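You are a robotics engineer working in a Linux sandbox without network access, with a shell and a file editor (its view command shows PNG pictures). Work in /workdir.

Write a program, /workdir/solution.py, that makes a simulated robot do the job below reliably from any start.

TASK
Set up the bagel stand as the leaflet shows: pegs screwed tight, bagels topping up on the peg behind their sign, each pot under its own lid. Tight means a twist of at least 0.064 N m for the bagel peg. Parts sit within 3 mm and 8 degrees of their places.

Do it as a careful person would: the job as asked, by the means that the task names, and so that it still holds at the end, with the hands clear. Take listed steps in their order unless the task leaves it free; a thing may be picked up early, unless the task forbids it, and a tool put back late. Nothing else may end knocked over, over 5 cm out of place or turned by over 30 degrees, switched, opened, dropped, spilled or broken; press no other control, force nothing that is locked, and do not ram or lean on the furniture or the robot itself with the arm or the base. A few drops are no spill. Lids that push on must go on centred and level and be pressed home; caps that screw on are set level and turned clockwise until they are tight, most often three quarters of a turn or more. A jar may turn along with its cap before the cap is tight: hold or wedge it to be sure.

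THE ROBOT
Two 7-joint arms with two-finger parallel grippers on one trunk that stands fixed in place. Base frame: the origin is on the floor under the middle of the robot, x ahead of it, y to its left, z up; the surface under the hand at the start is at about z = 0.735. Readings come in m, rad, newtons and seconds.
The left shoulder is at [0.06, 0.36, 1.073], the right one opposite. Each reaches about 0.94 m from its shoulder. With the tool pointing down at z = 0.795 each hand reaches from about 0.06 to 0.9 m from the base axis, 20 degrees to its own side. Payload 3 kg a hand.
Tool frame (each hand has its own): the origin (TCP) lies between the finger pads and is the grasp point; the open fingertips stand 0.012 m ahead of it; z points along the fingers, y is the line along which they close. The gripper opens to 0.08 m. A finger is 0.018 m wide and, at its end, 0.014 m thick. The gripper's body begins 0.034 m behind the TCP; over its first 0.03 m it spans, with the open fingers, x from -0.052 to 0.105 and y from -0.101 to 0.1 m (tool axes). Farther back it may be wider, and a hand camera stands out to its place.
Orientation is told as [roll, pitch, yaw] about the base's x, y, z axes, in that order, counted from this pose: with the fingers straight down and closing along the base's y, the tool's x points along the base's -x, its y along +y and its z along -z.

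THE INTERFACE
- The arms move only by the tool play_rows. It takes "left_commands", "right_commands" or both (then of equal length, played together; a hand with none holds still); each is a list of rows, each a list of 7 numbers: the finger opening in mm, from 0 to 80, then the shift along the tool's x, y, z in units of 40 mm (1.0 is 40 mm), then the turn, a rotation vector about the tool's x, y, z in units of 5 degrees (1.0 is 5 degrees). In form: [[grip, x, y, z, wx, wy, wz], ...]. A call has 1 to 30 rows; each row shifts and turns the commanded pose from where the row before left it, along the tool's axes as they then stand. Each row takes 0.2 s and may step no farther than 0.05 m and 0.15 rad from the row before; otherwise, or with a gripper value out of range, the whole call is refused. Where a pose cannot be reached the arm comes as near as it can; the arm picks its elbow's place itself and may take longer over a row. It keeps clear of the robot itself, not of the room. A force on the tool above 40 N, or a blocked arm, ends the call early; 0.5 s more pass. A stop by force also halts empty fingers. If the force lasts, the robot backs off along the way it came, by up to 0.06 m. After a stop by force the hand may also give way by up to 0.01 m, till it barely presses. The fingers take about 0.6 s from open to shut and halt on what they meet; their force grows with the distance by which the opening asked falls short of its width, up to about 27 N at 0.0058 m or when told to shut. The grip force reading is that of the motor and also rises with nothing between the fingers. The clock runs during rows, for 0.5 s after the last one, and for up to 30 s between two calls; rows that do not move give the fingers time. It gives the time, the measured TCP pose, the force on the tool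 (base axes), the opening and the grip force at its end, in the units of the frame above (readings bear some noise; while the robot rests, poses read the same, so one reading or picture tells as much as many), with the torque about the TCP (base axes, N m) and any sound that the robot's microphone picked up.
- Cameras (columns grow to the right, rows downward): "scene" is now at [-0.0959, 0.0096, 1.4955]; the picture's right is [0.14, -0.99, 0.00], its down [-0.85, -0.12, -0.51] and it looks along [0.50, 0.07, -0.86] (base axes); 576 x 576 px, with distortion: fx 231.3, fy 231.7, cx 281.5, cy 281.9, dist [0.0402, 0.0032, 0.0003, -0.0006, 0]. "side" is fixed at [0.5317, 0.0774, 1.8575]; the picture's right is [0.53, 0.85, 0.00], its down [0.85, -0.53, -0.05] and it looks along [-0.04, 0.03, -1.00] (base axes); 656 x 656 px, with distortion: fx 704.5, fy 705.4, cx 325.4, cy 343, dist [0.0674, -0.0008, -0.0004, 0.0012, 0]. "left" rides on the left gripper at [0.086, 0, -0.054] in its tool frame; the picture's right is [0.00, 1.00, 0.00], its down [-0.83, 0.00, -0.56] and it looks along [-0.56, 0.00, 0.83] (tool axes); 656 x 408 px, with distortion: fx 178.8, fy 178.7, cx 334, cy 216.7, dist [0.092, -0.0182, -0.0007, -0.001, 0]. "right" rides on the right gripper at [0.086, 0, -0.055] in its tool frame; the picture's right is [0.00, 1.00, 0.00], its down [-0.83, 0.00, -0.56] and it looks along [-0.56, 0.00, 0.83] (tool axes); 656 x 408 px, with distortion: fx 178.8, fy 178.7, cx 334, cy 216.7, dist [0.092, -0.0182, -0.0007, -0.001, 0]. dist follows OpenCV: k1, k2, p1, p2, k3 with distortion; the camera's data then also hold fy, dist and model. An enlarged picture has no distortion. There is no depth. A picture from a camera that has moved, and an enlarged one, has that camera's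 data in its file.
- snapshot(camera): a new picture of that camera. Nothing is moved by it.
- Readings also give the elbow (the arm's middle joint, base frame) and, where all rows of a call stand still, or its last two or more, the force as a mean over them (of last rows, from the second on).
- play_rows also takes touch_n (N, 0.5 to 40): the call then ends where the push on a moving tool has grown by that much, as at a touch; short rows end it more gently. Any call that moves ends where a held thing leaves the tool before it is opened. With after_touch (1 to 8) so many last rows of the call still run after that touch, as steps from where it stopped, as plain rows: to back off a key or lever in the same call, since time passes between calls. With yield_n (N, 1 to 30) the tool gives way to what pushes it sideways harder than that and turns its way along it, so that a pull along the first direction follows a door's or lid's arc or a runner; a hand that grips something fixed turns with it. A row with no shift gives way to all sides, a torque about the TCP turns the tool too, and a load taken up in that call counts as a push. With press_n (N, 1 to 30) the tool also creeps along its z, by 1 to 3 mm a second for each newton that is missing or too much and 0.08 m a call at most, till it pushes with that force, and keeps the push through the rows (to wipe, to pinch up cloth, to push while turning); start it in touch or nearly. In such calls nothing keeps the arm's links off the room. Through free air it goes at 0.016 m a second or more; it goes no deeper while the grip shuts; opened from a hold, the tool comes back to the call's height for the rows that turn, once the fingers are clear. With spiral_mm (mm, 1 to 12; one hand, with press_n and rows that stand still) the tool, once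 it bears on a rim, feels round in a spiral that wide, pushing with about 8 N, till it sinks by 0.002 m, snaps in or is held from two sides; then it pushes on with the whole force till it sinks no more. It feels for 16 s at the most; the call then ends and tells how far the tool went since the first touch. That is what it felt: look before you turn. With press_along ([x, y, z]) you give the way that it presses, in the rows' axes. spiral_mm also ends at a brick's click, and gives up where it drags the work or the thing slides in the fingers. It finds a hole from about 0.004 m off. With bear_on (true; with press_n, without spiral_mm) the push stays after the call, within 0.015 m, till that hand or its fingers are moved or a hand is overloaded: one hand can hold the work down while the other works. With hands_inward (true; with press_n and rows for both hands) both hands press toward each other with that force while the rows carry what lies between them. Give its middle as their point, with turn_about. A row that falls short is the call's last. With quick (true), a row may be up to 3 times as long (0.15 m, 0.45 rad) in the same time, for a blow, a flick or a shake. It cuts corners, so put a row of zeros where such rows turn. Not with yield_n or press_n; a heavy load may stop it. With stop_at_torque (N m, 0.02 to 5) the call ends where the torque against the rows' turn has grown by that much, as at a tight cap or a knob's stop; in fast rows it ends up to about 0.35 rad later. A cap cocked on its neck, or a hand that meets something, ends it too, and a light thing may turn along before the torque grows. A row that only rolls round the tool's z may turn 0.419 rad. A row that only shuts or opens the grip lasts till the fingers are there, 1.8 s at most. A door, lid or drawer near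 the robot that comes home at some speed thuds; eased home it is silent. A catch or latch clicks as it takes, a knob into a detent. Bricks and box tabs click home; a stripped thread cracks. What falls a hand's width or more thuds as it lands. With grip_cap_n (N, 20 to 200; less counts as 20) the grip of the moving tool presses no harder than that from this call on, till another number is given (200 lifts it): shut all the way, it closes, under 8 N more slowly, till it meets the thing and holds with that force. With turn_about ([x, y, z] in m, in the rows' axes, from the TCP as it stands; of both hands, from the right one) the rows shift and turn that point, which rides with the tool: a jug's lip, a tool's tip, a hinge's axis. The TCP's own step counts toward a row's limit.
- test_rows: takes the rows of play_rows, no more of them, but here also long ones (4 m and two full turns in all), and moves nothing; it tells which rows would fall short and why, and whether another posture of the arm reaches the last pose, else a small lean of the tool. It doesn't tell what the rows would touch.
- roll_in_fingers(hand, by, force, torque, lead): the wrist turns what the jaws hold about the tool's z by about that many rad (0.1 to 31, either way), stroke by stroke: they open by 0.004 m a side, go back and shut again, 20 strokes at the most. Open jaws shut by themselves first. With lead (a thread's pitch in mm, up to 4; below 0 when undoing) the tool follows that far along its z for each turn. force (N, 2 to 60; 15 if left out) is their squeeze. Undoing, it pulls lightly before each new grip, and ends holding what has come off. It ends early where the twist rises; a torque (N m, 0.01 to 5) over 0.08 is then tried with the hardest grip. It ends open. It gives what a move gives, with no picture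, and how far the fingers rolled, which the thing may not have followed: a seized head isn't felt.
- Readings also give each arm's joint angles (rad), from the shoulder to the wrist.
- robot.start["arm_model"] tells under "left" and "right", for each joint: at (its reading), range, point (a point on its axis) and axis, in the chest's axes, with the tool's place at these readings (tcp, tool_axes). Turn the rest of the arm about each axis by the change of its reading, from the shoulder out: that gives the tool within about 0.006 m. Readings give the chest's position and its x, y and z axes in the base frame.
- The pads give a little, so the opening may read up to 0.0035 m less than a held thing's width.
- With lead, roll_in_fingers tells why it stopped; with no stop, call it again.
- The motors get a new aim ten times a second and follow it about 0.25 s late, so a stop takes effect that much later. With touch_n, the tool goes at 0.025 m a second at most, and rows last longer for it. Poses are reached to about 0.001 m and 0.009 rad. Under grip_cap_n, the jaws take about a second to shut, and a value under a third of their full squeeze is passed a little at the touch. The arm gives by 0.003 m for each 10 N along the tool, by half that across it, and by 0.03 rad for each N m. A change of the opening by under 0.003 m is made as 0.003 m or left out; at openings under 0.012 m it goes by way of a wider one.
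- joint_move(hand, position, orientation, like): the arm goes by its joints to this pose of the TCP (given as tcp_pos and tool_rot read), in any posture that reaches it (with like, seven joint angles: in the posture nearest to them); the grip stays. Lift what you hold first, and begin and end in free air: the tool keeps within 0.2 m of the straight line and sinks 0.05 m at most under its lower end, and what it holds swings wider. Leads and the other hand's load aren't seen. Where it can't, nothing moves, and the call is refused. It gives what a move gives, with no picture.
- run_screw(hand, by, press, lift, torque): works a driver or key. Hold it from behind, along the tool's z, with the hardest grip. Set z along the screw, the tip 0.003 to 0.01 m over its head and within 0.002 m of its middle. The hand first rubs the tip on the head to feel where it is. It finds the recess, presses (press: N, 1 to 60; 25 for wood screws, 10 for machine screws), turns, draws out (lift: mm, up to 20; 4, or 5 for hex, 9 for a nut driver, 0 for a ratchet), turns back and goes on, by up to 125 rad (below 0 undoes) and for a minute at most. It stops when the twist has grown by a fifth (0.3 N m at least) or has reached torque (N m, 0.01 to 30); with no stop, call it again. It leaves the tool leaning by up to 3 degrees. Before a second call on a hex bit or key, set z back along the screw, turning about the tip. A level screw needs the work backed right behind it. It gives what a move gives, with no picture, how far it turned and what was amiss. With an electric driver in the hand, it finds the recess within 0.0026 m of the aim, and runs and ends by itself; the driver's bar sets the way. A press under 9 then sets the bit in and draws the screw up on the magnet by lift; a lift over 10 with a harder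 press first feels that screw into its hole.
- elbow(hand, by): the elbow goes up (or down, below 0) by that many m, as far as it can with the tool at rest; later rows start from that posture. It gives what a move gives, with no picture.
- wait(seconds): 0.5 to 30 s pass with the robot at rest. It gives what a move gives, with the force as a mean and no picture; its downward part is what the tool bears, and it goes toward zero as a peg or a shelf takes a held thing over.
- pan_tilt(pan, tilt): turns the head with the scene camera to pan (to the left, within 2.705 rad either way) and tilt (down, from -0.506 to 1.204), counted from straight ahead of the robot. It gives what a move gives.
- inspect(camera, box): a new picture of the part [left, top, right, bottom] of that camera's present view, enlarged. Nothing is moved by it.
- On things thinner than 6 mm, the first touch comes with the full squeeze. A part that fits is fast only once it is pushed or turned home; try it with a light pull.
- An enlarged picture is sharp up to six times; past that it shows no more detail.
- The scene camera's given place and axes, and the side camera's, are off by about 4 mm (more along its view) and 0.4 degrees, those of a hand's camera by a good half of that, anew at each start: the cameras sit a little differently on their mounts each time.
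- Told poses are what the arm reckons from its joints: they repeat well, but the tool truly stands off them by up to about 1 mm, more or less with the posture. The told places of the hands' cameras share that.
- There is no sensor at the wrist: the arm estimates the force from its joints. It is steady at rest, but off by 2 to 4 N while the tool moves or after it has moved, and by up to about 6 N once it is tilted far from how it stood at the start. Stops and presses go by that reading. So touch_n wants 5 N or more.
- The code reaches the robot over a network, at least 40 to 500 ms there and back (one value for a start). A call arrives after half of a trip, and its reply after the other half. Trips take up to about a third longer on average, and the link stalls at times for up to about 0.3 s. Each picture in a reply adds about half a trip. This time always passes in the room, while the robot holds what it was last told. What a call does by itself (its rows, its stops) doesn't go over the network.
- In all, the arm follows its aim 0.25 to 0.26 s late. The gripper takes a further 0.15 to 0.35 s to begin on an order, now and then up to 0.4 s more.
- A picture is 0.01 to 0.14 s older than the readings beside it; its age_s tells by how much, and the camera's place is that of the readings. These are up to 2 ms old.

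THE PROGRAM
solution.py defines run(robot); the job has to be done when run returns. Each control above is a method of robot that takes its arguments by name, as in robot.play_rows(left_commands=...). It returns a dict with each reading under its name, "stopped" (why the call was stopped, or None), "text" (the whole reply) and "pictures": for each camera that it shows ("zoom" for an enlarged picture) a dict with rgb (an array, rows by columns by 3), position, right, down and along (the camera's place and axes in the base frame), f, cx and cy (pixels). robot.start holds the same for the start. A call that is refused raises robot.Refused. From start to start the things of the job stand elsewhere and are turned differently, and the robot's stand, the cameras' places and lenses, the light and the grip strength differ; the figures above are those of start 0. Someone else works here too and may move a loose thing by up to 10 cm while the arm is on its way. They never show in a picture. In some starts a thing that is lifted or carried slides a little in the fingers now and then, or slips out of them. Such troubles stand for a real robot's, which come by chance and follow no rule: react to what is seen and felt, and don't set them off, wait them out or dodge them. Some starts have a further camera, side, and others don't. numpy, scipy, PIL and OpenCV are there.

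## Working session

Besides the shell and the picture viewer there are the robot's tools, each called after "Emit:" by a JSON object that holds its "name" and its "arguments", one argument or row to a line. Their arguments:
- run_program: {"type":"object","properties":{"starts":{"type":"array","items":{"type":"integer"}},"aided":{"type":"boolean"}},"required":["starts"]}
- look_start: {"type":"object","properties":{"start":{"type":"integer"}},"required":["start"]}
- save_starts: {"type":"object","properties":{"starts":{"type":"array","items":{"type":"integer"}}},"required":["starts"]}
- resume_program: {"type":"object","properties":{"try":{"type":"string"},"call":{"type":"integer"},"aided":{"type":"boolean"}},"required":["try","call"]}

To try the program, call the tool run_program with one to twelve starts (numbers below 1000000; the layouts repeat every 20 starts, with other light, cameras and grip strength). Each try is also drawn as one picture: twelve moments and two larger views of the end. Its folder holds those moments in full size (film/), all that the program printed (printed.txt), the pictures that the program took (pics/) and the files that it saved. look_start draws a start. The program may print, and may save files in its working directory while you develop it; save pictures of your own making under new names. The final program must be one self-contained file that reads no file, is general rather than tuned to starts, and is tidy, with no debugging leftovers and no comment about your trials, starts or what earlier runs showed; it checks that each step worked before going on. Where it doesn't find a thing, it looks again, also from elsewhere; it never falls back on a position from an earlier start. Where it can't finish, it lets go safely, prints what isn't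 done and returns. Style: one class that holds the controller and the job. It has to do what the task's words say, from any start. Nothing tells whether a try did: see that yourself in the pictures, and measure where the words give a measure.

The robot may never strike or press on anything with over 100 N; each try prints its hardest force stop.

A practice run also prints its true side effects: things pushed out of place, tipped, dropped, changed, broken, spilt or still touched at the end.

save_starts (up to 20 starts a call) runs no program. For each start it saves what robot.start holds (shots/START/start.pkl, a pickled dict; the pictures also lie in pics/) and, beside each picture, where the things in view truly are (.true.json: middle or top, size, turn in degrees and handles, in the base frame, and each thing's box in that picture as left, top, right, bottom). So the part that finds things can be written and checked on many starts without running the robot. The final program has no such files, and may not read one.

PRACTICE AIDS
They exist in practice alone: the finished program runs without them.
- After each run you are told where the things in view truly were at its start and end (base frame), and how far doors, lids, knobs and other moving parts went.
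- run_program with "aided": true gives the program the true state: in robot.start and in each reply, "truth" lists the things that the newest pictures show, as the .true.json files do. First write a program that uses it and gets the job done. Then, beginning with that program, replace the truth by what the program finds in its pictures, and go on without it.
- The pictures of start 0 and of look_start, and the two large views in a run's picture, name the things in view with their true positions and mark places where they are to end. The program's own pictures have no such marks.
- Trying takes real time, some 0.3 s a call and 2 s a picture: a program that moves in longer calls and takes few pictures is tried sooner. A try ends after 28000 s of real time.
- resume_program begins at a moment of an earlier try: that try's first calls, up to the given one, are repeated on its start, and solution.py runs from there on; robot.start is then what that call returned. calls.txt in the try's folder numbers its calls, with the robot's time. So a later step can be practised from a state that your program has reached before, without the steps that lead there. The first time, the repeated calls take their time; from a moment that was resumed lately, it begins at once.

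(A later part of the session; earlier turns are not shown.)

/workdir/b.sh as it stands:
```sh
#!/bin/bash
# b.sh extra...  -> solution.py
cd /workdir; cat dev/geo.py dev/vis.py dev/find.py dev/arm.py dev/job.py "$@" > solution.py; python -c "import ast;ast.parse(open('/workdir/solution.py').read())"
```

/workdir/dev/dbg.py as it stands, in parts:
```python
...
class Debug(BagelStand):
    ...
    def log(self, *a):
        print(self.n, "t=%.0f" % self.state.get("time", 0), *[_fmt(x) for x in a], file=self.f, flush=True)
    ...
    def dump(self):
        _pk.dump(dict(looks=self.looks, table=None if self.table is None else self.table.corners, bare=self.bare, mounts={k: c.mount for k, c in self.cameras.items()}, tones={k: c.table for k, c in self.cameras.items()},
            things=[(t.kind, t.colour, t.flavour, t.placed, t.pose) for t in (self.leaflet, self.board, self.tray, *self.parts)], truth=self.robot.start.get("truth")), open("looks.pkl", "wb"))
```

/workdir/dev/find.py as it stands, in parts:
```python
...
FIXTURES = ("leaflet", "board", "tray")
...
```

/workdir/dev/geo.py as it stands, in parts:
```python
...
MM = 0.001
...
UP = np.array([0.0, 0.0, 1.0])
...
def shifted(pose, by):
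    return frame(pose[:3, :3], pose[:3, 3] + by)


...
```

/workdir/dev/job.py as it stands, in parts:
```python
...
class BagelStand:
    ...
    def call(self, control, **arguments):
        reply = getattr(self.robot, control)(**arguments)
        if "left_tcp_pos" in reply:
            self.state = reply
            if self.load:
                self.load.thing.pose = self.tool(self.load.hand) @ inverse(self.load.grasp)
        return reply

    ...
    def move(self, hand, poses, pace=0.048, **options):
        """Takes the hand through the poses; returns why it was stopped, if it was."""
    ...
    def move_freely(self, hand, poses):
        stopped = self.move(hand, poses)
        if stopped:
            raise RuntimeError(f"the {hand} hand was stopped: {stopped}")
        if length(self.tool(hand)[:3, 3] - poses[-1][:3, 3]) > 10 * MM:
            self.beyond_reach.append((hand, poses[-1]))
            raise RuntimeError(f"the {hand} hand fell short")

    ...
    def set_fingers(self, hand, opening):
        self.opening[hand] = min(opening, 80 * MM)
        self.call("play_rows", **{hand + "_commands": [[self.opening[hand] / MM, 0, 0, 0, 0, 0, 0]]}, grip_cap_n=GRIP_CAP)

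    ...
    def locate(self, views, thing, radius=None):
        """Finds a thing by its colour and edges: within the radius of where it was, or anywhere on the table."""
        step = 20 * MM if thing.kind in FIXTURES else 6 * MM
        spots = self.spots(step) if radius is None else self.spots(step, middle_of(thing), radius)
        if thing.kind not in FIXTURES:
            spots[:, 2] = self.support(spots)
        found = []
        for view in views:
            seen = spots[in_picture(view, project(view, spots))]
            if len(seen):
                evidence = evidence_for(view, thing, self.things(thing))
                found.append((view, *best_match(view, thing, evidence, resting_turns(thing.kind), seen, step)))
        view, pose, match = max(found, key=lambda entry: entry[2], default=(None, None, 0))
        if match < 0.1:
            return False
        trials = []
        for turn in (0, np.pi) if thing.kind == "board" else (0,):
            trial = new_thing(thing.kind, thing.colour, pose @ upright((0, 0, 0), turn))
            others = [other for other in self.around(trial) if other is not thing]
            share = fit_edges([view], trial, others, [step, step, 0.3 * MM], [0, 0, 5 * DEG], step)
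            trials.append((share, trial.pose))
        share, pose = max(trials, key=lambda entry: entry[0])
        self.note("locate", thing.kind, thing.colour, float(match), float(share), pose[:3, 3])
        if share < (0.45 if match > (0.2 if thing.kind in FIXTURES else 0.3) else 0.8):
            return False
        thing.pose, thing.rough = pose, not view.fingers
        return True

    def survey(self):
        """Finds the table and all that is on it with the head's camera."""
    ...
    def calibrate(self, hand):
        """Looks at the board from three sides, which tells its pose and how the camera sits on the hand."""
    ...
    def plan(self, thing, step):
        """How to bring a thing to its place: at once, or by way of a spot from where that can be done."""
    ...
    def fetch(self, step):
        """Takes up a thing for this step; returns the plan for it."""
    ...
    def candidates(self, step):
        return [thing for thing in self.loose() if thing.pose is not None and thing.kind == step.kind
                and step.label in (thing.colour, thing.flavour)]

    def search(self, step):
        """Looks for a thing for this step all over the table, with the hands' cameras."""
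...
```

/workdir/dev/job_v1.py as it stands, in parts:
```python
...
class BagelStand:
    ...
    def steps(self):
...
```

View /workdir/v/a.png

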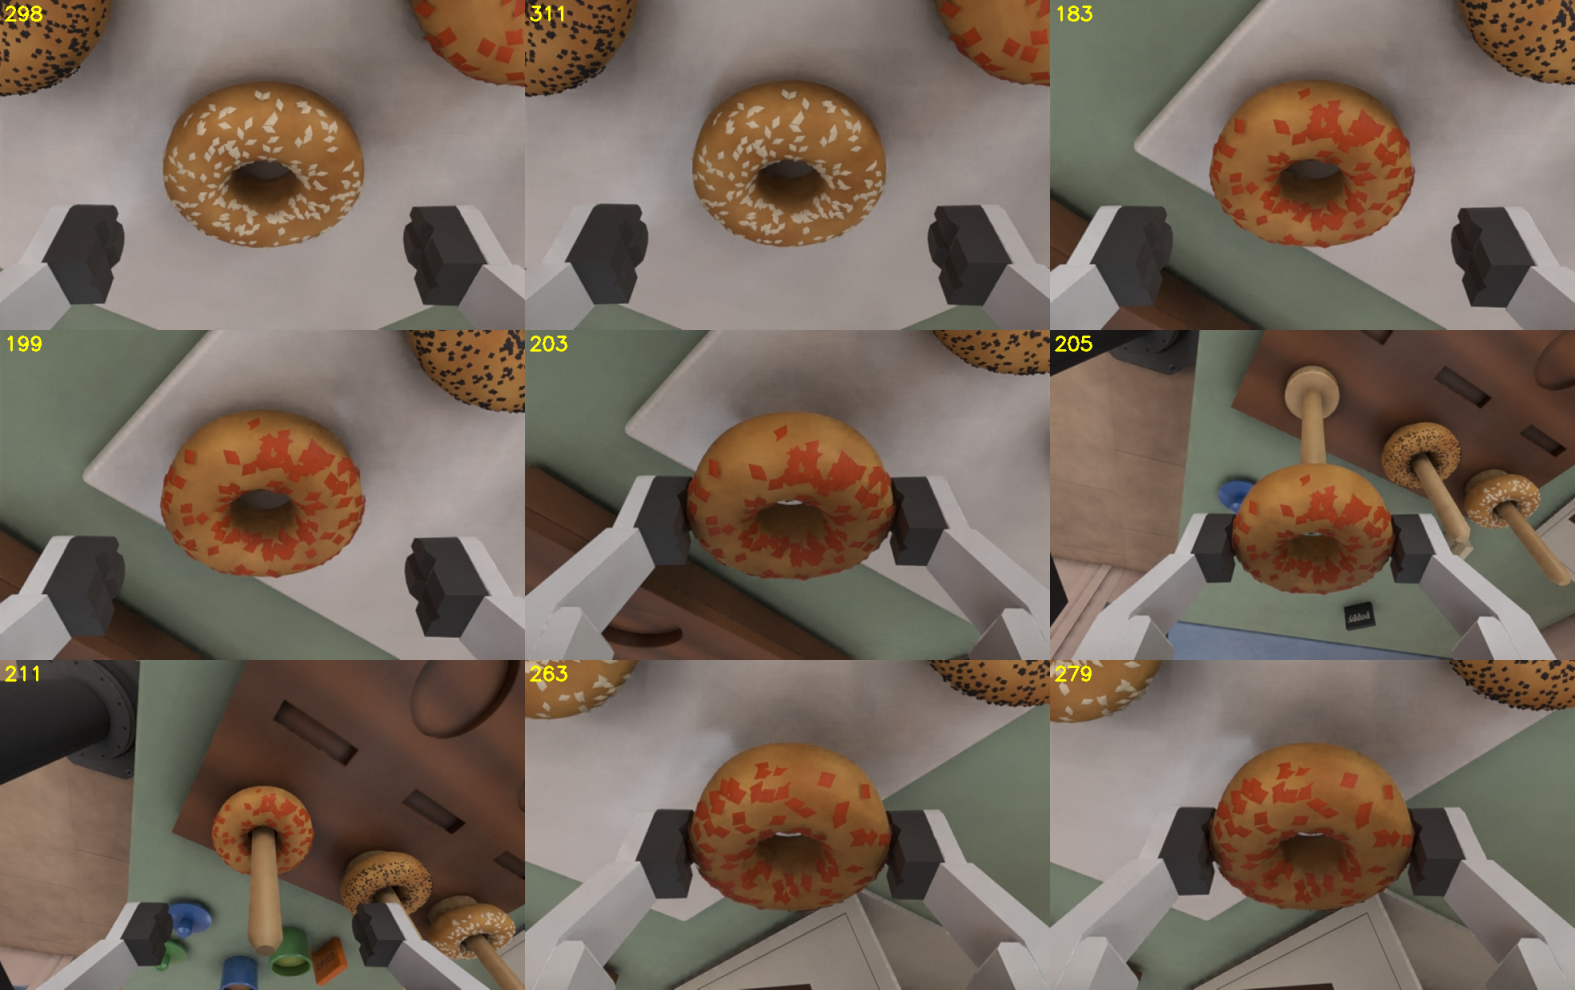

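```bash
cd /workdir && python - <<'E'
s=open('dev/job.py').read()
s=s.replace('''        if share < (0.45 if match > (0.2 if thing.kind in FIXTURES else 0.3) else 0.8):
            return False''','''        if share < (0.8 if match < (0.2 if thing.kind in FIXTURES else 0.3) else 0.45 if match < 0.6 else 0.25):
            return False''')
open('dev/job.py','w').write(s)
E
cat > dev/x7.py <<'E'
class X(Debug):
    def take(self, plan, clear):
        hand, thing, tool = plan.pick.hand, plan.thing, plan.pick.tool
        self.move_freely(hand, [shifted(tool, clear * UP), tool])
        rd = lambda: "%.1f/%.1f" % (self.state[hand + "_gripper_width"] / MM, self.state[hand + "_gripper_force"])
        def ask(w, n=1, **k): self.call("play_rows", **{hand + "_commands": [[w, 0, 0, 0, 0, 0, 0]] * n}, **k)
        for frm, a in self.series:
            ask(frm); ask(a, grip_cap_n=self.cap); out = [rd()]
            for _ in range(2): self.call("wait", seconds=1.0); out.append(rd())
            self.log("G", thing.flavour, self.cap, frm, a, *out)
        ask(76); self.opening[hand] = 0.076
        self.move_freely(hand, [shifted(tool, 0.05 * UP)]); thing.placed = True
        return True
def run(robot):
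    j = X(robot)
    j.survey(); j.calibrate("left")
    for k in range(3, 12):
        j.cap = 200 if 6 <= k < 9 else 32
        j.series = [(66, 59), (66, 58), (66, 57), (66, 56), (66, 55)] if k < 9 else [(76, 58), (76, 57), (76, 57), (76, 56), (76, 56)]
        try:
            if not j.candidates(j.steps[k]): j.search(j.steps[k])
            j.fetch(j.steps[k])
        except RuntimeError as e: j.log("TROUBLE", e)
    j.dump()
E
./b.sh dev/dbg.py dev/x7.py
```

```text
(no output)
```

Emit:
{"name": "run_program", "arguments": {
  "starts": [107,113]
}}

```text
start 107: the program ran to its end; ended at 403 s after 275 calls; force stops 0; side effects: none; picture: runs/018_start107/film.png
truly, at the start (base frame, m): bagel board middle [0.505, 0.17, 0.751], turned 69.0 degrees; sesame bagel middle [0.46, 0.517, 0.752], turned -84.0 degrees; sesame bagel middle [0.363, 0.595, 0.752], turned -14.0 degrees; sesame bagel middle [0.557, 0.44, 0.752], turned 56.0 degrees; sesame sign middle [0.513, -0.146, 0.752], turned 65.0 degrees; poppy bagel middle [0.538, 0.615, 0.752], turned -59.0 degrees; poppy bagel middle [0.373, 0.507, 0.752], turned 11.0 degrees; poppy bagel middle [0.47, 0.43, 0.752], turned 81.0 degrees; poppy sign middle [0.601, -0.108, 0.752], turned 31.0 degrees; onion bagel middle [0.383, 0.42, 0.752], turned -34.0 degrees; onion bagel middle [0.45, 0.605, 0.752], turned 36.0 degrees; onion bagel middle [0.548, 0.527, 0.752], turned 106.0 degrees; onion sign middle [0.595, -0.061, 0.752], turned 160.0 degrees; blue spread pot middle [0.449, -0.204, 0.752], turned -85.0 degrees; blue pot lid middle [0.379, -0.067, 0.748], turned -63.0 degrees; green spread pot middle [0.46, -0.052, 0.752], turned -88.0 degrees
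truly, at the end (base frame, m): bagel board middle [0.505, 0.17, 0.751], turned 69.0 degrees; sesame bagel middle [0.46, 0.517, 0.752], turned -83.0 degrees; sesame bagel middle [0.362, 0.595, 0.752], turned -14.0 degrees; sesame bagel middle [0.558, 0.44, 0.752], turned 56.0 degrees; sesame sign middle [0.513, -0.146, 0.752], turned 65.0 degrees; poppy bagel middle [0.537, 0.615, 0.752], turned -59.0 degrees; poppy bagel middle [0.372, 0.508, 0.752], turned 12.0 degrees; poppy bagel middle [0.47, 0.43, 0.752], turned 82.0 degrees; poppy sign middle [0.601, -0.108, 0.752], turned 31.0 degrees; onion bagel middle [0.382, 0.42, 0.752], turned -30.0 degrees; onion bagel middle [0.45, 0.605, 0.752], turned 39.0 degrees; onion bagel middle [0.547, 0.528, 0.752], turned 107.0 degrees; onion sign middle [0.595, -0.061, 0.752], turned 160.0 degrees; blue spread pot middle [0.449, -0.204, 0.752], turned -85.0 degrees; blue pot lid middle [0.379, -0.067, 0.748], turned -63.0 degrees; green spread pot middle [0.46, -0.052, 0.752], turned -88.0 degrees

start 113: the program ran to its end; ended at 446 s after 275 calls; force stops 0; side effects: none; picture: runs/018_start113/film.png
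truly, at the start (base frame, m): bagel board middle [0.599, 0.226, 0.751], turned 170.0 degrees; sesame bagel middle [0.612, 0.532, 0.752], turned -88.0 degrees; sesame bagel middle [0.521, 0.617, 0.752], turned -18.0 degrees; sesame bagel middle [0.703, 0.447, 0.752], turned 52.0 degrees; sesame sign middle [0.732, 0.045, 0.752], turned -81.0 degrees; poppy bagel middle [0.697, 0.622, 0.752], turned -63.0 degrees; poppy bagel middle [0.524, 0.529, 0.752], turned 7.0 degrees; poppy bagel middle [0.615, 0.444, 0.752], turned 77.0 degrees; poppy sign middle [0.704, -0.175, 0.752], turned -135.0 degrees; onion bagel middle [0.527, 0.441, 0.752], turned -38.0 degrees; onion bagel middle [0.609, 0.62, 0.752], turned 32.0 degrees; onion bagel middle [0.7, 0.534, 0.752], turned 102.0 degrees; onion sign middle [0.632, 0.024, 0.752], turned -96.0 degrees; blue spread pot middle [0.544, -0.051, 0.752], turned -97.0 degrees; blue pot lid middle [0.46, 0.036, 0.748], turned -66.0 degrees; green spread pot middle [0.58, 0.027, 0.752], turned -81.0 degrees
truly, at the end (base frame, m): bagel board middle [0.599, 0.226, 0.751], turned 170.0 degrees; sesame bagel middle [0.613, 0.531, 0.752], turned -89.0 degrees; sesame bagel middle [0.522, 0.617, 0.752], turned -19.0 degrees; sesame bagel middle [0.702, 0.447, 0.752], turned 51.0 degrees; sesame sign middle [0.732, 0.045, 0.752], turned -81.0 degrees; poppy bagel middle [0.696, 0.623, 0.752], turned -64.0 degrees; poppy bagel middle [0.524, 0.528, 0.752], turned 4.0 degrees; poppy bagel middle [0.615, 0.443, 0.752], turned 77.0 degrees; poppy sign middle [0.704, -0.175, 0.752], turned -135.0 degrees; onion bagel middle [0.526, 0.442, 0.752], turned -37.0 degrees; onion bagel middle [0.609, 0.619, 0.752], turned 30.0 degrees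; onion bagel middle [0.701, 0.534, 0.752], turned 101.0 degrees; onion sign middle [0.632, 0.024, 0.752], turned -96.0 degrees; blue spread pot middle [0.544, -0.051, 0.752], turned -97.0 degrees; blue pot lid middle [0.46, 0.036, 0.748], turned -66.0 degrees; green spread pot middle [0.58, 0.027, 0.752], turned -81.0 degrees
```

```bash
cd /workdir && paste <(grep -E " G |TROUBLE" runs/018_start107/log.txt | cut -d' ' -f4- | cut -c1-60) <(grep -E " G |TROUBLE" runs/018_start113/log.txt | cut -d' ' -f8- | cut -c1-60)
```

```text
sesame 32 66 59 59.4/1.4 59.4/1.1 59.4/1.2	59.2/1.3 59.2/1.4 59.2/1.0
sesame 32 66 58 57.5/5.7 57.4/6.1 57.4/6.2	57.5/4.7 57.5/4.6 57.5/4.8
sesame 32 66 57 57.7/5.0 57.7/4.9 57.7/5.1	57.5/4.8 57.1/4.3 57.1/4.9
sesame 32 66 56 57.1/7.8 57.1/6.8 57.1/7.6	57.1/4.2 57.1/4.6 57.1/5.0
sesame 32 66 55 57.3/6.9 57.3/7.1 57.3/6.7	56.8/6.3 56.8/6.6 56.8/7.1
poppy 32 66 59 59.4/0.8 59.4/1.1 59.4/1.3	59.2/1.7 59.2/1.9 59.2/2.0
poppy 32 66 58 57.8/0.0 57.8/0.0 57.8/0.1	58.8/2.2 58.8/1.8 58.8/2.2
poppy 32 66 57 57.8/0.0 57.8/0.1 57.8/0.1	57.8/4.5 57.8/4.0 57.8/4.2
poppy 32 66 56 55.7/4.1 55.9/4.2 55.9/4.0	57.5/6.6 57.5/6.5 57.5/6.1
poppy 32 66 55 55.7/4.3 55.7/4.2 55.7/4.3	56.8/8.5 56.8/7.8 56.8/8.0
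onion 32 66 59 59.6/0.1 59.6/0.0 59.6/0.0	59.2/0.7 59.2/0.5 59.2/1.0
onion 32 66 58 58.0/1.3 58.0/0.9 58.0/1.7	58.5/0.9 58.1/1.2 58.1/1.2
onion 32 66 57 57.4/1.7 57.4/2.3 57.5/2.5	57.5/1.4 57.5/1.4 57.5/1.4
onion 32 66 56 55.9/1.6 56.1/2.1 56.0/2.4	55.8/2.0 55.8/1.2 55.8/0.9
onion 32 66 55 55.4/2.2 55.6/2.4 55.6/3.4	55.4/1.6 55.4/1.3 55.4/1.7
sesame 200 66 59 59.2/1.8 59.2/2.0 59.2/1.6	59.5/0.2 59.5/0.1 59.5/0.0
sesame 200 66 58 57.7/11.5 56.7/8.1 56.7/8.0	58.5/0.1 58.5/0.0 58.5/0.0
sesame 200 66 57 57.7/3.8 57.7/4.3 57.7/4.4	56.4/5.1 56.1/4.6 56.1/4.5
sesame 200 66 56 57.1/5.3 57.3/6.0 57.3/5.5	53.0/23.9 56.1/0.1 56.1/0.1
sesame 200 66 55 56.8/7.4 56.8/6.8 56.8/6.8	55.4/1.5 55.4/1.8 55.4/2.1
poppy 200 66 59 58.9/0.0 58.9/0.1 58.9/0.0	59.5/0.0 59.5/0.0 59.5/0.1
poppy 200 66 58 58.2/1.4 58.2/2.0 58.2/2.3	57.5/4.8 57.5/3.7 57.5/4.2
poppy 200 66 57 55.9/7.7 55.9/8.1 55.9/8.4	56.8/18.5 57.5/1.9 57.5/1.4
poppy 200 66 56 56.8/4.1 56.8/4.1 56.8/3.7	52.7/24.4 56.4/0.1 56.1/0.0
poppy 200 66 55 56.3/5.9 56.3/5.9 56.3/5.2	55.8/3.8 55.8/3.6 55.8/3.7
onion 200 66 59 58.8/1.0 58.9/1.4 58.9/1.9	58.5/0.1 58.5/0.1 58.5/0.0
onion 200 66 58 58.2/1.4 58.4/1.5 58.2/1.8	58.1/2.5 58.1/2.7 58.1/2.0
onion 200 66 57 54.5/3.3 51.2/14.9 57.5/2.4	57.5/1.3 57.5/2.2 57.5/1.9
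onion 200 66 56 56.1/2.9 55.9/1.2 55.9/1.5	56.4/2.9 56.1/2.0 56.4/2.1
onion 200 66 55 55.4/2.5 55.3/1.7 55.3/1.6	52.7/3.3 55.8/3.1 55.4/2.2
sesame 32 76 58 57.8/2.0 57.8/1.9 57.8/2.6	58.1/3.2 58.1/3.5 58.1/3.5
sesame 32 76 57 57.7/2.2 57.7/1.9 57.7/1.6	58.1/4.0 58.1/3.5 58.1/3.2
sesame 32 76 57 57.3/2.5 57.3/2.4 57.3/2.1	58.1/4.0 58.1/3.6 58.1/4.1
sesame 32 76 56 56.8/2.9 56.8/2.5 56.8/2.8	57.5/5.2 57.5/5.5 57.5/5.2
sesame 32 76 56 56.8/3.2 56.8/2.4 56.8/2.3	57.1/8.2 56.1/0.1 56.4/0.6
poppy 32 76 58 57.3/1.6 57.3/2.0 57.3/1.4	60.5/0.1 58.1/3.6 58.1/3.1
poppy 32 76 57 56.4/6.3 56.1/4.7 56.1/5.0	58.1/3.8 58.1/3.7 58.1/3.3
poppy 32 76 57 56.1/5.1 56.1/4.6 56.1/5.1	58.1/4.1 58.1/3.8 58.1/4.0
poppy 32 76 56 56.8/2.9 56.8/2.3 56.8/2.6	57.5/5.8 57.5/5.4 57.5/5.7
poppy 32 76 56 56.6/3.5 56.6/3.3 56.6/3.7	56.4/3.0 57.1/4.5 57.1/4.4
onion 32 76 58 57.3/2.6 57.0/1.7 57.3/3.0	57.8/3.4 57.5/2.2 57.5/1.7
onion 32 76 57 57.4/1.7 57.4/1.4 57.4/1.7	56.8/4.6 56.1/2.2 55.8/2.2
onion 32 76 57 54.6/3.3 57.4/1.6 57.4/1.3	57.1/1.6 57.5/2.3 57.1/1.3
onion 32 76 56 55.3/2.3 55.3/1.5 55.3/2.4	56.4/1.3 56.4/1.6 56.4/1.1
onion 32 76 56 54.0/4.1 49.1/12.1 56.6/1.7	54.1/3.3 49.0/10.9 56.8/1.9
```

```bash
cd /workdir && for s in 100 101 102 103 104 105 106 107 108 109 110 111; do awk -v s=$s '/inspect/{if(p&&n<1){printf "%s:%.1f ", s, $2-t; n++} p=1; t=$2; next}{p=0}' runs/007_start$s/calls.txt; done; echo; sed -n 5,9p runs/007_start100/calls.txt; grep -h " grip " runs/015*/log.txt runs/017_start114/log.txt | awk '$4<20{print $5}' | tr '\n' ' '
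cat > dev/x8.py <<'E'
class X(Debug):
    def take(self, plan, clear):
        hand, thing, tool = plan.pick.hand, plan.thing, plan.pick.tool
        self.move_freely(hand, [shifted(tool, clear * UP), tool])
        rd = lambda: (self.state[hand + "_gripper_width"] / MM, self.state[hand + "_gripper_force"])
        def ask(w, dz=0, **k): return self.call("play_rows", **{hand + "_commands": [[w, 0, 0, dz, 0, 0, 0]]}, **k)
        sign = 1
        for frm, a in self.series:
            ask(frm, grip_cap_n=self.cap); self.call("wait", seconds=0.5); t0 = self.state["time"]; sign = -sign
            r = ask(a, sign * 0.004); out = [(self.state["time"] - t0, *rd())]
            if not hasattr(self, "once"):
                r2 = self.call("test_rows", **{hand + "_commands": [[a, 0, 0, 0, 0, 0, 0]]}); self.once = "left_gripper_width" in r2
                self.log("KEYS", str(list(r2)), r["text"][:600])
            for _ in range(25):
                if self.state["time"] - t0 > 3.2: break
                if self.once: self.call("test_rows", **{hand + "_commands": [[a, 0, 0, 0, 0, 0, 0]]})
                else: self.call("wait", seconds=0.5)
                w, f = rd()
                if abs(w - out[-1][1]) > 0.5 or abs(f - out[-1][2]) > 1.2: out.append((self.state["time"] - t0, w, f))
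            self.log("G", thing.flavour[:3], self.cap, frm, a, *["%.1f:%.1f/%.1f" % o for o in out])
        ask(76); self.opening[hand] = 0.076
        self.move_freely(hand, [shifted(tool, 0.05 * UP)]); thing.placed = True
        return True
def run(robot):
    j = X(robot)
    j.survey(); j.calibrate("left")
    for k in range(3, 9):
        j.cap = 200 if 6 <= k < 9 else 20
        j.series = [(63, 59), (62, 58), (62, 58), (62, 58), (61, 57), (70, 57), (70, 56)]
        try:
            if not j.candidates(j.steps[k]): j.search(j.steps[k])
            j.fetch(j.steps[k])
        except RuntimeError as e: j.log("TROUBLE", e)
    j.dump()
E
./b.sh dev/dbg.py dev/x8.py
```

```text
100:1.0 101:1.2 102:0.9 103:1.1 104:1.0 105:1.2 106:1.1 107:1.2 108:1.0 109:1.1 110:1.3 111:0.9 
5 9.9 s inspect
6 10.9 s inspect
7 11.0 s inspect
8 11.2 s inspect
9 20.0 s play_rows
29.9 31.1 29.2 29.2 26.3 26 30 29.8 21.7 22.2 21.7 21.7 21.5 27 28.1 28.2 30.1 31.7 27.9 28.3 20.1 20.1 20 20.1 19.7 20.4 19.9 23.6 24.5 23.6 
```

```bash
cd /workdir && for s in 100 101 102 103 104 105 106 107 108 109 110 111; do awk -v s=$s '$1==6{t=$2} $1==8{printf "%s:%.2f ", s, ($2-t)/2}' runs/007_start$s/calls.txt; done; for r in 015_start107 015_start112 015_start113 015_start7 017_start114; do echo -n "$r "; grep " grip " runs/$r/log.txt | awk '$4<20{printf "%s ", $5}'; echo; done
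```

```text
100:0.15 101:0.45 102:0.20 103:0.40 104:0.35 105:0.40 106:0.30 107:0.45 108:0.30 109:0.15 110:0.40 111:0.35 015_start107 29.9 31.1 29.2 29.2 26.3 26 30 29.8 
015_start112 21.7 22.2 21.7 21.7 21.5 
015_start113 27 28.1 28.2 30.1 31.7 27.9 28.3 
015_start7 20.1 20.1 20 20.1 19.7 20.4 19.9 
017_start114 23.6 24.5 23.6 
```

Emit:
{"name": "run_program", "arguments": {
  "starts": [100,109]
}}

```text
start 100: the program ran to its end; ended at 321 s after 286 calls; force stops 0; side effects: none; picture: runs/019_start100/film.png
truly, at the start (base frame, m): bagel board middle [0.48, 0.133, 0.751], turned -168.0 degrees; sesame bagel middle [0.46, 0.448, 0.752], turned -89.0 degrees; sesame bagel middle [0.371, 0.534, 0.752], turned -19.0 degrees; sesame bagel middle [0.561, 0.359, 0.752], turned -133.0 degrees; sesame sign middle [0.603, -0.109, 0.752], turned -103.0 degrees; poppy bagel middle [0.547, 0.538, 0.752], turned -64.0 degrees; poppy bagel middle [0.372, 0.446, 0.752], turned 6.0 degrees; poppy bagel middle [0.462, 0.36, 0.752], turned 76.0 degrees; poppy sign middle [0.563, -0.176, 0.752], turned -112.0 degrees; onion bagel middle [0.374, 0.358, 0.752], turned -39.0 degrees; onion bagel middle [0.459, 0.536, 0.752], turned 31.0 degrees; onion bagel middle [0.548, 0.45, 0.752], turned 101.0 degrees; onion sign middle [0.61, -0.036, 0.752], turned -84.0 degrees; blue spread pot middle [0.464, -0.144, 0.752], turned -98.0 degrees; blue pot lid middle [0.349, -0.096, 0.748], turned -95.0 degrees; green spread pot middle [0.45, -0.051, 0.752], turned -71.0 degrees
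truly, at the end (base frame, m): bagel board middle [0.48, 0.133, 0.751], turned -168.0 degrees; sesame bagel middle [0.46, 0.448, 0.752], turned -90.0 degrees; sesame bagel middle [0.371, 0.534, 0.752], turned -19.0 degrees; sesame bagel middle [0.561, 0.359, 0.752], turned -135.0 degrees; sesame sign middle [0.603, -0.109, 0.752], turned -103.0 degrees; poppy bagel middle [0.547, 0.538, 0.752], turned -64.0 degrees; poppy bagel middle [0.372, 0.446, 0.752], turned 5.0 degrees; poppy bagel middle [0.462, 0.36, 0.752], turned 76.0 degrees; poppy sign middle [0.563, -0.176, 0.752], turned -112.0 degrees; onion bagel middle [0.373, 0.359, 0.752], turned -37.0 degrees; onion bagel middle [0.458, 0.537, 0.752], turned 30.0 degrees; onion bagel middle [0.548, 0.45, 0.752], turned 101.0 degrees; onion sign middle [0.61, -0.036, 0.752], turned -84.0 degrees; blue spread pot middle [0.464, -0.144, 0.752], turned -98.0 degrees; blue pot lid middle [0.349, -0.096, 0.748], turned -95.0 degrees; green spread pot middle [0.45, -0.051, 0.752], turned -71.0 degrees

start 109: the program ran to its end; ended at 316 s after 280 calls; force stops 0; side effects: none; picture: runs/019_start109/film.png
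truly, at the start (base frame, m): bagel board middle [0.442, 0.248, 0.751], turned 169.0 degrees; sesame bagel middle [0.425, 0.541, 0.752], turned -82.0 degrees; sesame bagel middle [0.326, 0.616, 0.752], turned -12.0 degrees; sesame bagel middle [0.524, 0.465, 0.752], turned 58.0 degrees; sesame sign middle [0.495, -0.07, 0.752], turned 5.0 degrees; poppy bagel middle [0.501, 0.64, 0.752], turned -57.0 degrees; poppy bagel middle [0.338, 0.529, 0.752], turned 13.0 degrees; poppy bagel middle [0.437, 0.453, 0.752], turned 83.0 degrees; poppy sign middle [0.413, -0.209, 0.752], turned -144.0 degrees; onion bagel middle [0.35, 0.442, 0.752], turned -32.0 degrees; onion bagel middle [0.413, 0.628, 0.752], turned 38.0 degrees; onion bagel middle [0.512, 0.552, 0.752], turned 108.0 degrees; onion sign middle [0.469, -0.016, 0.752], turned -102.0 degrees; blue spread pot middle [0.401, -0.139, 0.752], turned -76.0 degrees; blue pot lid middle [0.411, -0.015, 0.748], turned -69.0 degrees; green spread pot middle [0.505, 0.066, 0.752], turned 28.0 degrees
truly, at the end (base frame, m): bagel board middle [0.442, 0.248, 0.751], turned 169.0 degrees; sesame bagel middle [0.425, 0.54, 0.752], turned -80.0 degrees; sesame bagel middle [0.326, 0.616, 0.752], turned -12.0 degrees; sesame bagel middle [0.524, 0.465, 0.752], turned 57.0 degrees; sesame sign middle [0.495, -0.07, 0.752], turned 5.0 degrees; poppy bagel middle [0.501, 0.64, 0.752], turned -57.0 degrees; poppy bagel middle [0.338, 0.529, 0.752], turned 15.0 degrees; poppy bagel middle [0.436, 0.453, 0.752], turned 80.0 degrees; poppy sign middle [0.413, -0.209, 0.752], turned -144.0 degrees; onion bagel middle [0.349, 0.442, 0.752], turned -33.0 degrees; onion bagel middle [0.414, 0.627, 0.752], turned 40.0 degrees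; onion bagel middle [0.512, 0.552, 0.752], turned 108.0 degrees; onion sign middle [0.469, -0.016, 0.752], turned -102.0 degrees; blue spread pot middle [0.401, -0.139, 0.752], turned -76.0 degrees; blue pot lid middle [0.411, -0.015, 0.748], turned -69.0 degrees; green spread pot middle [0.505, 0.066, 0.752], turned 28.0 degrees
```

```bash
cd /workdir && grep KEYS runs/019_start100/log.txt | cut -c1-900; for s in 100 109; do grep -E " G |TROUBLE" runs/019_start$s/log.txt | cut -d' ' -f4- | cut -c1-130; done
```

```text
25 t=35 KEYS ['stopped', 'text', 'every row is in reach', 'pictures'] time: 35.1
ses 20 63 59 1.3:59.1/0.1
ses 20 62 58 1.3:58.5/1.4
ses 20 62 58 1.2:57.0/3.9
ses 20 62 58 1.3:58.5/1.8
ses 20 61 57 1.0:54.3/18.6 2.1:57.3/0.5
ses 20 70 57 1.4:57.3/1.0
ses 20 70 56 2.0:56.4/0.1 3.1:56.4/2.0
pop 20 63 59 1.0:59.1/0.1
pop 20 62 58 1.0:58.2/0.4
pop 20 62 58 5.6:58.2/0.0
pop 20 62 58 1.2:58.2/0.0
pop 20 61 57 1.0:56.4/4.5
pop 20 70 57 1.6:56.4/4.3
pop 20 70 56 1.2:56.4/4.5
oni 20 63 59 1.9:59.1/1.8
oni 20 62 58 1.3:58.2/0.9
oni 20 62 58 1.0:57.0/1.6
oni 20 62 58 1.3:58.2/1.7
oni 20 61 57 1.0:57.6/1.0 3.2:57.6/2.3
oni 20 70 57 1.2:57.3/1.1
oni 20 70 56 1.2:55.8/2.7 2.3:55.2/1.6
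ses 200 63 59 1.2:59.4/0.1
ses 200 62 58 1.0:58.2/0.1
ses 200 62 58 1.2:58.2/0.1
ses 200 62 58 1.2:58.2/0.0
ses 200 61 57 1.9:57.0/0.0 4.1:53.7/17.2
ses 200 70 57 1.3:57.6/1.5
ses 200 70 56 1.2:56.7/2.5
pop 200 63 59 1.3:59.1/1.4
pop 200 62 58 1.4:58.5/1.2
pop 200 62 58 1.0:55.2/18.7 2.0:58.5/0.6
pop 200 62 58 1.4:57.0/4.2
pop 200 61 57 1.0:57.9/1.9
pop 200 70 57 1.2:57.6/2.8
pop 200 70 56 1.2:57.0/4.0
oni 200 63 59 1.3:59.1/0.0
oni 200 62 58 1.2:58.2/0.6
oni 200 62 58 1.2:58.2/0.0
oni 200 62 58 1.2:58.2/0.1
oni 200 61 57 1.0:55.8/2.0 2.1:55.2/1.4
oni 200 70 57 1.0:55.8/2.2
oni 200 70 56 1.0:57.0/2.9
ses 20 63 59 1.3:55.9/15.3 2.6:59.9/1.0 3.7:59.2/1.8
ses 20 62 58 0.9:58.1/4.0
ses 20 62 58 1.5:58.1/4.0
ses 20 62 58 1.5:58.1/4.0
ses 20 61 57 1.4:57.7/4.9
ses 20 70 57 1.4:58.1/3.0
ses 20 70 56 2.4:57.3/6.2
pop 20 63 59 2.0:59.2/1.5
pop 20 62 58 1.0:55.5/18.0 2.0:58.5/0.6 3.1:58.5/2.3 4.2:58.5/0.1
pop 20 62 58 1.3:58.5/1.7
pop 20 62 58 2.0:58.5/0.6 3.1:55.1/17.1 4.2:58.5/1.1
pop 20 61 57 1.3:57.7/2.7
pop 20 70 57 1.2:57.0/8.1 2.3:54.8/18.2
pop 20 70 56 1.4:57.3/3.8
oni 20 63 59 1.6:57.3/1.0
oni 20 62 58 1.4:57.0/1.3
oni 20 62 58 1.4:57.0/1.0
oni 20 62 58 1.3:57.0/1.0
oni 20 61 57 1.4:56.2/1.8
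oni 20 70 57 1.5:50.7/8.4 2.6:56.6/1.3
oni 20 70 56 1.2:56.2/1.9
ses 200 63 59 5.6:59.6/0.6
ses 200 62 58 1.3:55.1/18.0 2.4:58.8/3.7 3.5:55.1/16.6
ses 200 62 58 2.0:58.5/0.2 3.1:56.2/14.5 4.1:58.5/0.2
ses 200 62 58 1.3:58.5/1.5
ses 200 61 57 1.0:57.3/4.2 2.1:57.3/3.0
ses 200 70 57 1.3:57.3/3.8
ses 200 70 56 1.0:57.0/6.0
pop 200 63 59 1.3:58.8/0.1
pop 200 62 58 1.3:58.1/1.0
pop 200 62 58 1.0:57.3/4.2
pop 200 62 58 1.3:58.5/1.2
pop 200 61 57 1.2:54.0/17.7 2.3:57.7/0.9 3.3:54.0/16.8
pop 200 70 57 1.0:54.4/17.4 2.1:57.3/0.8
pop 200 70 56 1.6:54.0/18.5
oni 200 63 59 1.3:59.6/1.4
oni 200 62 58 1.2:56.6/1.3
oni 200 62 58 1.3:58.1/0.8
oni 200 62 58 1.4:56.6/1.2
oni 200 61 57 1.4:56.2/1.0
oni 200 70 57 1.3:56.2/1.3
oni 200 70 56 1.3:54.8/2.6
```

```bash
cd /workdir
cat > dev/x8.py <<'E'
class X(Debug):
    def take(self, plan, clear):
        hand, thing, tool = plan.pick.hand, plan.thing, plan.pick.tool
        self.move_freely(hand, [shifted(tool, clear * UP), tool])
        W = lambda: self.state[hand + "_gripper_width"]
        rd = lambda: "%.1f/%.1f" % (W() / MM, self.state[hand + "_gripper_force"])
        for frm, a in self.series:
            self.set_fingers(hand, frm * MM); t0 = self.state["time"]; self.set_fingers(hand, a * MM); out = ["%.1fs" % (self.state["time"] - t0), rd()]
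            t0 = self.state["time"]; self.set_fingers(hand, W() - 1.8 * MM); out += ["%.1fs" % (self.state["time"] - t0), rd()]
            for _ in range(2): self.call("wait", seconds=0.5); out.append(rd())
            self.log("G", thing.flavour[:3], frm, a, *out)
        t = self.tool(hand); s = self.move(hand, [shifted(t, 0.02 * UP)]); out = [bool(s), rd()]
        s = self.move(hand, [shifted(t, [0.03, 0, 0.05]), shifted(t, [-0.03, 0, 0.05]), shifted(t, 0.01 * UP)], pace=0.03); out += [bool(s), rd()]
        self.move(hand, [t]); self.log("G lift", *out)
        self.set_fingers(hand, 0.076)
        self.move_freely(hand, [shifted(tool, 0.05 * UP)]); thing.placed = True
        return True
def run(robot):
    j = X(robot)
    j.survey(); j.calibrate("left")
    for k in range(3, 12):
        j.series = [(76, 60.3), (66, 60.3), (70, 60.3), (76, 60.3)]
        try:
            if not j.candidates(j.steps[k]): j.search(j.steps[k])
            j.fetch(j.steps[k])
        except RuntimeError as e: j.log("TROUBLE", e)
    j.dump()
E
./b.sh dev/dbg.py dev/x8.py
```

```text
(no output)
```

Emit:
{"name": "run_program", "arguments": {
  "starts": [107,109]
}}

```text
start 107: the program ran to its end; ended at 387 s after 302 calls; force stops 0; side effects: none; picture: runs/020_start107/film.png
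truly, at the start (base frame, m): bagel board middle [0.505, 0.17, 0.751], turned 69.0 degrees; sesame bagel middle [0.46, 0.517, 0.752], turned -84.0 degrees; sesame bagel middle [0.363, 0.595, 0.752], turned -14.0 degrees; sesame bagel middle [0.557, 0.44, 0.752], turned 56.0 degrees; sesame sign middle [0.513, -0.146, 0.752], turned 65.0 degrees; poppy bagel middle [0.538, 0.615, 0.752], turned -59.0 degrees; poppy bagel middle [0.373, 0.507, 0.752], turned 11.0 degrees; poppy bagel middle [0.47, 0.43, 0.752], turned 81.0 degrees; poppy sign middle [0.601, -0.108, 0.752], turned 31.0 degrees; onion bagel middle [0.383, 0.42, 0.752], turned -34.0 degrees; onion bagel middle [0.45, 0.605, 0.752], turned 36.0 degrees; onion bagel middle [0.548, 0.527, 0.752], turned 106.0 degrees; onion sign middle [0.595, -0.061, 0.752], turned 160.0 degrees; blue spread pot middle [0.449, -0.204, 0.752], turned -85.0 degrees; blue pot lid middle [0.379, -0.067, 0.748], turned -63.0 degrees; green spread pot middle [0.46, -0.052, 0.752], turned -88.0 degrees
truly, at the end (base frame, m): bagel board middle [0.505, 0.17, 0.751], turned 69.0 degrees; sesame bagel middle [0.46, 0.517, 0.752], turned -76.0 degrees; sesame bagel middle [0.362, 0.595, 0.752], turned -14.0 degrees; sesame bagel middle [0.558, 0.44, 0.752], turned 53.0 degrees; sesame sign middle [0.513, -0.146, 0.752], turned 65.0 degrees; poppy bagel middle [0.537, 0.615, 0.752], turned -59.0 degrees; poppy bagel middle [0.371, 0.508, 0.752], turned 13.0 degrees; poppy bagel middle [0.47, 0.43, 0.752], turned 82.0 degrees; poppy sign middle [0.601, -0.108, 0.752], turned 31.0 degrees; onion bagel middle [0.382, 0.42, 0.752], turned -32.0 degrees; onion bagel middle [0.449, 0.605, 0.752], turned 38.0 degrees; onion bagel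 middle [0.548, 0.527, 0.752], turned 107.0 degrees; onion sign middle [0.595, -0.061, 0.752], turned 160.0 degrees; blue spread pot middle [0.449, -0.204, 0.752], turned -85.0 degrees; blue pot lid middle [0.379, -0.067, 0.748], turned -63.0 degrees; green spread pot middle [0.46, -0.052, 0.752], turned -88.0 degrees

start 109: the program ran to its end; ended at 309 s after 302 calls; force stops 1, the hardest at 40 N; side effects: none; picture: runs/020_start109/film.png
truly, at the start (base frame, m): bagel board middle [0.442, 0.248, 0.751], turned 169.0 degrees; sesame bagel middle [0.425, 0.541, 0.752], turned -82.0 degrees; sesame bagel middle [0.326, 0.616, 0.752], turned -12.0 degrees; sesame bagel middle [0.524, 0.465, 0.752], turned 58.0 degrees; sesame sign middle [0.495, -0.07, 0.752], turned 5.0 degrees; poppy bagel middle [0.501, 0.64, 0.752], turned -57.0 degrees; poppy bagel middle [0.338, 0.529, 0.752], turned 13.0 degrees; poppy bagel middle [0.437, 0.453, 0.752], turned 83.0 degrees; poppy sign middle [0.413, -0.209, 0.752], turned -144.0 degrees; onion bagel middle [0.35, 0.442, 0.752], turned -32.0 degrees; onion bagel middle [0.413, 0.628, 0.752], turned 38.0 degrees; onion bagel middle [0.512, 0.552, 0.752], turned 108.0 degrees; onion sign middle [0.469, -0.016, 0.752], turned -102.0 degrees; blue spread pot middle [0.401, -0.139, 0.752], turned -76.0 degrees; blue pot lid middle [0.411, -0.015, 0.748], turned -69.0 degrees; green spread pot middle [0.505, 0.066, 0.752], turned 28.0 degrees
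truly, at the end (base frame, m): bagel board middle [0.442, 0.248, 0.751], turned 169.0 degrees; sesame bagel middle [0.425, 0.54, 0.752], turned -81.0 degrees; sesame bagel middle [0.326, 0.617, 0.752], turned -15.0 degrees; sesame bagel middle [0.525, 0.465, 0.752], turned 57.0 degrees; sesame sign middle [0.495, -0.07, 0.752], turned 5.0 degrees; poppy bagel middle [0.501, 0.639, 0.752], turned -58.0 degrees; poppy bagel middle [0.338, 0.529, 0.752], turned 13.0 degrees; poppy bagel middle [0.437, 0.453, 0.752], turned 82.0 degrees; poppy sign middle [0.413, -0.209, 0.752], turned -144.0 degrees; onion bagel middle [0.35, 0.442, 0.752], turned -33.0 degrees; onion bagel middle [0.414, 0.627, 0.752], turned 38.0 degrees; onion bagel middle [0.513, 0.551, 0.752], turned 108.0 degrees; onion sign middle [0.469, -0.016, 0.752], turned -102.0 degrees; blue spread pot middle [0.401, -0.139, 0.752], turned -76.0 degrees; blue pot lid middle [0.411, -0.015, 0.748], turned -69.0 degrees; green spread pot middle [0.505, 0.066, 0.752], turned 28.0 degrees
```

```bash
cd /workdir && paste <(grep -E " G |TROUBLE" runs/020_start107/log.txt | cut -d' ' -f4,5,7- | cut -c1-60) <(grep -E " G |TROUBLE" runs/020_start109/log.txt | cut -d' ' -f7- | cut -c1-60)
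```

```text
ses 76 1.6s 59.9/0.0 1.7s 58.7/2.7 58.5/2.7 58.5/3.0	1.2s 59.9/0.1 1.3s 58.5/2.7 58.5/3.3 58.5/3.0
ses 66 1.2s 60.5/0.1 1.5s 58.2/3.0 58.2/3.3 58.2/3.1	1.0s 60.3/0.1 1.4s 58.5/2.6 58.5/2.8 58.5/3.1
ses 70 1.2s 60.3/0.1 1.1s 60.3/0.0 60.3/0.0 60.3/0.1	1.2s 60.7/0.1 0.8s 60.7/0.0 60.7/0.0 60.7/0.0
ses 76 1.6s 60.1/0.1 1.5s 58.2/0.0 58.2/0.1 58.2/0.4	1.0s 60.7/0.1 0.8s 60.7/0.1 60.7/0.0 60.7/0.0
lift False False 58.2/0.1	False 60.7/0.0
pop 76 1.6s 60.2/0.0 1.0s 60.2/0.0 60.2/0.0 60.2/0.1	1.2s 60.7/0.0 0.8s 60.7/0.0 60.7/0.0 60.7/0.0
pop 66 1.2s 60.2/0.0 1.0s 60.2/0.1 60.2/0.0 60.2/0.0	1.0s 60.7/0.1 0.8s 60.7/0.1 60.7/0.0 60.7/0.1
pop 70 1.8s 59.5/1.8 1.3s 53.3/21.9 58.0/0.1 58.0/0.0	1.2s 60.7/0.0 0.8s 60.7/0.0 60.7/0.0 60.7/0.0
pop 76 1.4s 59.9/0.1 1.5s 57.3/0.9 57.3/1.9 57.3/1.7	1.2s 60.7/0.0 0.8s 60.7/0.1 60.7/0.1 60.7/0.2
lift False False 57.3/1.6	False 60.7/0.0
oni 76 1.6s 60.3/0.1 1.5s 57.5/0.9 57.8/1.3 57.7/1.9	1.2s 60.7/0.0 0.8s 60.7/0.1 60.7/0.0 60.7/0.1
oni 66 1.2s 60.8/0.1 1.0s 60.8/0.1 60.8/0.1 60.8/0.1	1.2s 60.7/0.0 0.8s 60.7/0.0 60.7/0.1 60.7/0.1
oni 70 1.5s 61.7/0.1 1.0s 61.7/0.0 61.7/0.1 61.7/0.0	1.0s 60.7/0.1 0.8s 60.7/0.1 60.7/0.1 60.7/0.0
oni 76 1.6s 60.8/0.2 1.0s 60.8/0.1 60.8/0.1 60.8/0.1	1.2s 60.7/0.0 0.8s 60.7/0.0 60.7/0.0 60.7/0.2
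lift False False 60.8/0.0	False 60.7/0.1
ses 76 1.6s 60.5/0.0 1.5s 58.2/2.8 58.2/2.5 58.2/3.1	1.6s 60.7/0.0 0.7s 60.7/0.1 60.7/0.1 60.7/0.1
ses 66 1.4s 60.2/0.0 1.6s 58.0/3.6 58.0/3.4 58.0/3.6	1.0s 60.7/0.0 0.8s 60.7/0.0 60.7/0.0 60.7/0.1
ses 70 1.4s 60.3/0.1 1.5s 58.1/2.3 58.1/2.6 58.1/3.1	1.0s 60.7/0.1 0.8s 60.7/0.1 60.7/0.0 60.7/0.0
ses 76 1.6s 60.1/0.0 1.0s 60.1/0.1 60.1/0.0 60.1/0.1	1.2s 60.7/0.1 0.8s 60.7/0.1 60.7/0.0 60.7/0.1
lift False False 57.5/1.2	True 60.7/0.1
pop 76 1.6s 60.6/0.0 1.0s 60.6/0.0 60.6/0.2 60.6/0.1	1.0s 60.7/0.1 0.8s 60.7/0.0 60.7/0.1 60.7/0.1
pop 66 1.6s 60.6/0.1 1.1s 60.6/0.0 60.6/0.1 60.6/0.0	1.2s 60.7/0.1 0.8s 60.7/0.0 60.7/0.1 60.7/0.0
pop 70 1.3s 61.6/0.1 1.6s 58.7/0.5 58.7/0.2 58.7/0.3	1.2s 60.7/0.1 0.7s 60.7/0.1 60.7/0.1 60.7/0.1
pop 76 1.4s 60.6/0.0 1.5s 58.1/2.1 58.1/2.5 58.1/1.8	1.2s 60.7/0.2 0.8s 60.7/0.0 60.7/0.0 60.7/0.1
lift False False 58.0/1.6	False 60.7/0.1
oni 76 1.4s 60.3/0.0 1.5s 58.0/2.3 57.8/2.3 57.8/1.6	1.2s 60.7/0.1 0.8s 60.7/0.0 60.7/0.1 60.7/0.0
oni 66 1.4s 60.8/0.0 1.0s 60.8/0.0 60.8/0.1 60.8/0.1	1.2s 60.7/0.0 0.8s 60.7/0.1 60.7/0.0 60.7/0.1
oni 70 1.4s 61.7/0.1 1.0s 61.7/0.1 61.7/0.1 61.7/0.0	1.2s 60.7/0.1 0.7s 60.7/0.1 60.7/0.1 60.7/0.0
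oni 76 1.5s 60.8/0.1 1.0s 60.8/0.2 60.8/0.0 60.8/0.0	1.0s 60.7/0.0 0.8s 60.7/0.0 60.7/0.1 60.7/0.1
lift False False 60.8/0.3	False 60.7/0.1
ses 76 1.6s 60.8/0.1 1.0s 60.8/0.0 60.8/0.1 60.8/0.0	1.2s 60.7/0.0 0.8s 60.7/0.1 60.7/0.0 60.7/0.1
ses 66 1.2s 60.8/0.0 1.0s 60.8/0.0 60.8/0.0 60.8/0.1	0.9s 60.7/0.1 0.8s 60.7/0.1 60.7/0.1 60.7/0.0
ses 70 1.2s 60.6/0.0 1.0s 60.6/0.1 60.6/0.0 60.6/0.0	1.0s 60.7/0.1 0.8s 60.7/0.0 60.7/0.1 60.7/0.0
ses 76 1.6s 60.6/0.2 1.0s 60.6/0.1 60.6/0.0 60.6/0.0	1.2s 60.7/0.0 0.7s 60.7/0.0 60.7/0.0 60.7/0.1
lift False False 60.6/0.2	False 57.7/0.1
pop 76 1.6s 60.6/0.1 1.0s 60.6/0.1 60.6/0.0 60.6/0.1	1.0s 59.9/0.1 1.3s 57.7/1.5 57.7/1.9 57.7/1.7
pop 66 1.2s 60.6/0.1 1.0s 60.6/0.1 60.6/0.1 60.6/0.2	1.0s 60.7/0.1 0.8s 60.7/0.2 60.7/0.0 60.7/0.0
pop 70 1.4s 59.9/0.1 1.0s 59.9/0.0 59.9/0.0 59.9/0.1	1.2s 60.7/0.0 0.8s 60.7/0.0 60.7/0.1 60.7/0.2
pop 76 1.5s 59.9/0.0 1.0s 59.9/0.1 59.9/0.0 59.9/0.2	1.4s 60.7/0.1 0.8s 60.7/0.0 60.7/0.0 60.7/0.1
lift False False 59.9/0.2	False 60.7/0.0
oni 76 1.4s 59.9/1.2 1.4s 56.1/1.7 58.2/0.1 58.4/10.8	1.2s 60.7/0.0 0.8s 60.7/0.1 60.7/0.0 60.7/0.0
oni 66 1.4s 60.8/0.0 1.5s 58.4/2.1 58.2/1.4 58.2/1.5	1.0s 60.7/0.0 0.8s 60.7/0.1 60.7/0.1 60.7/0.1
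oni 70 1.4s 60.5/0.1 1.0s 60.5/0.0 60.5/0.1 60.5/0.1	1.2s 60.7/0.1 0.8s 60.7/0.0 60.7/0.1 60.7/0.1
oni 76 1.6s 60.5/0.1 1.0s 60.5/0.1 60.5/0.1 60.5/0.1	1.2s 60.7/0.0 0.8s 60.7/0.0 60.7/0.1 60.7/0.1
lift False False 60.5/0.0	False 60.7/0.1
```

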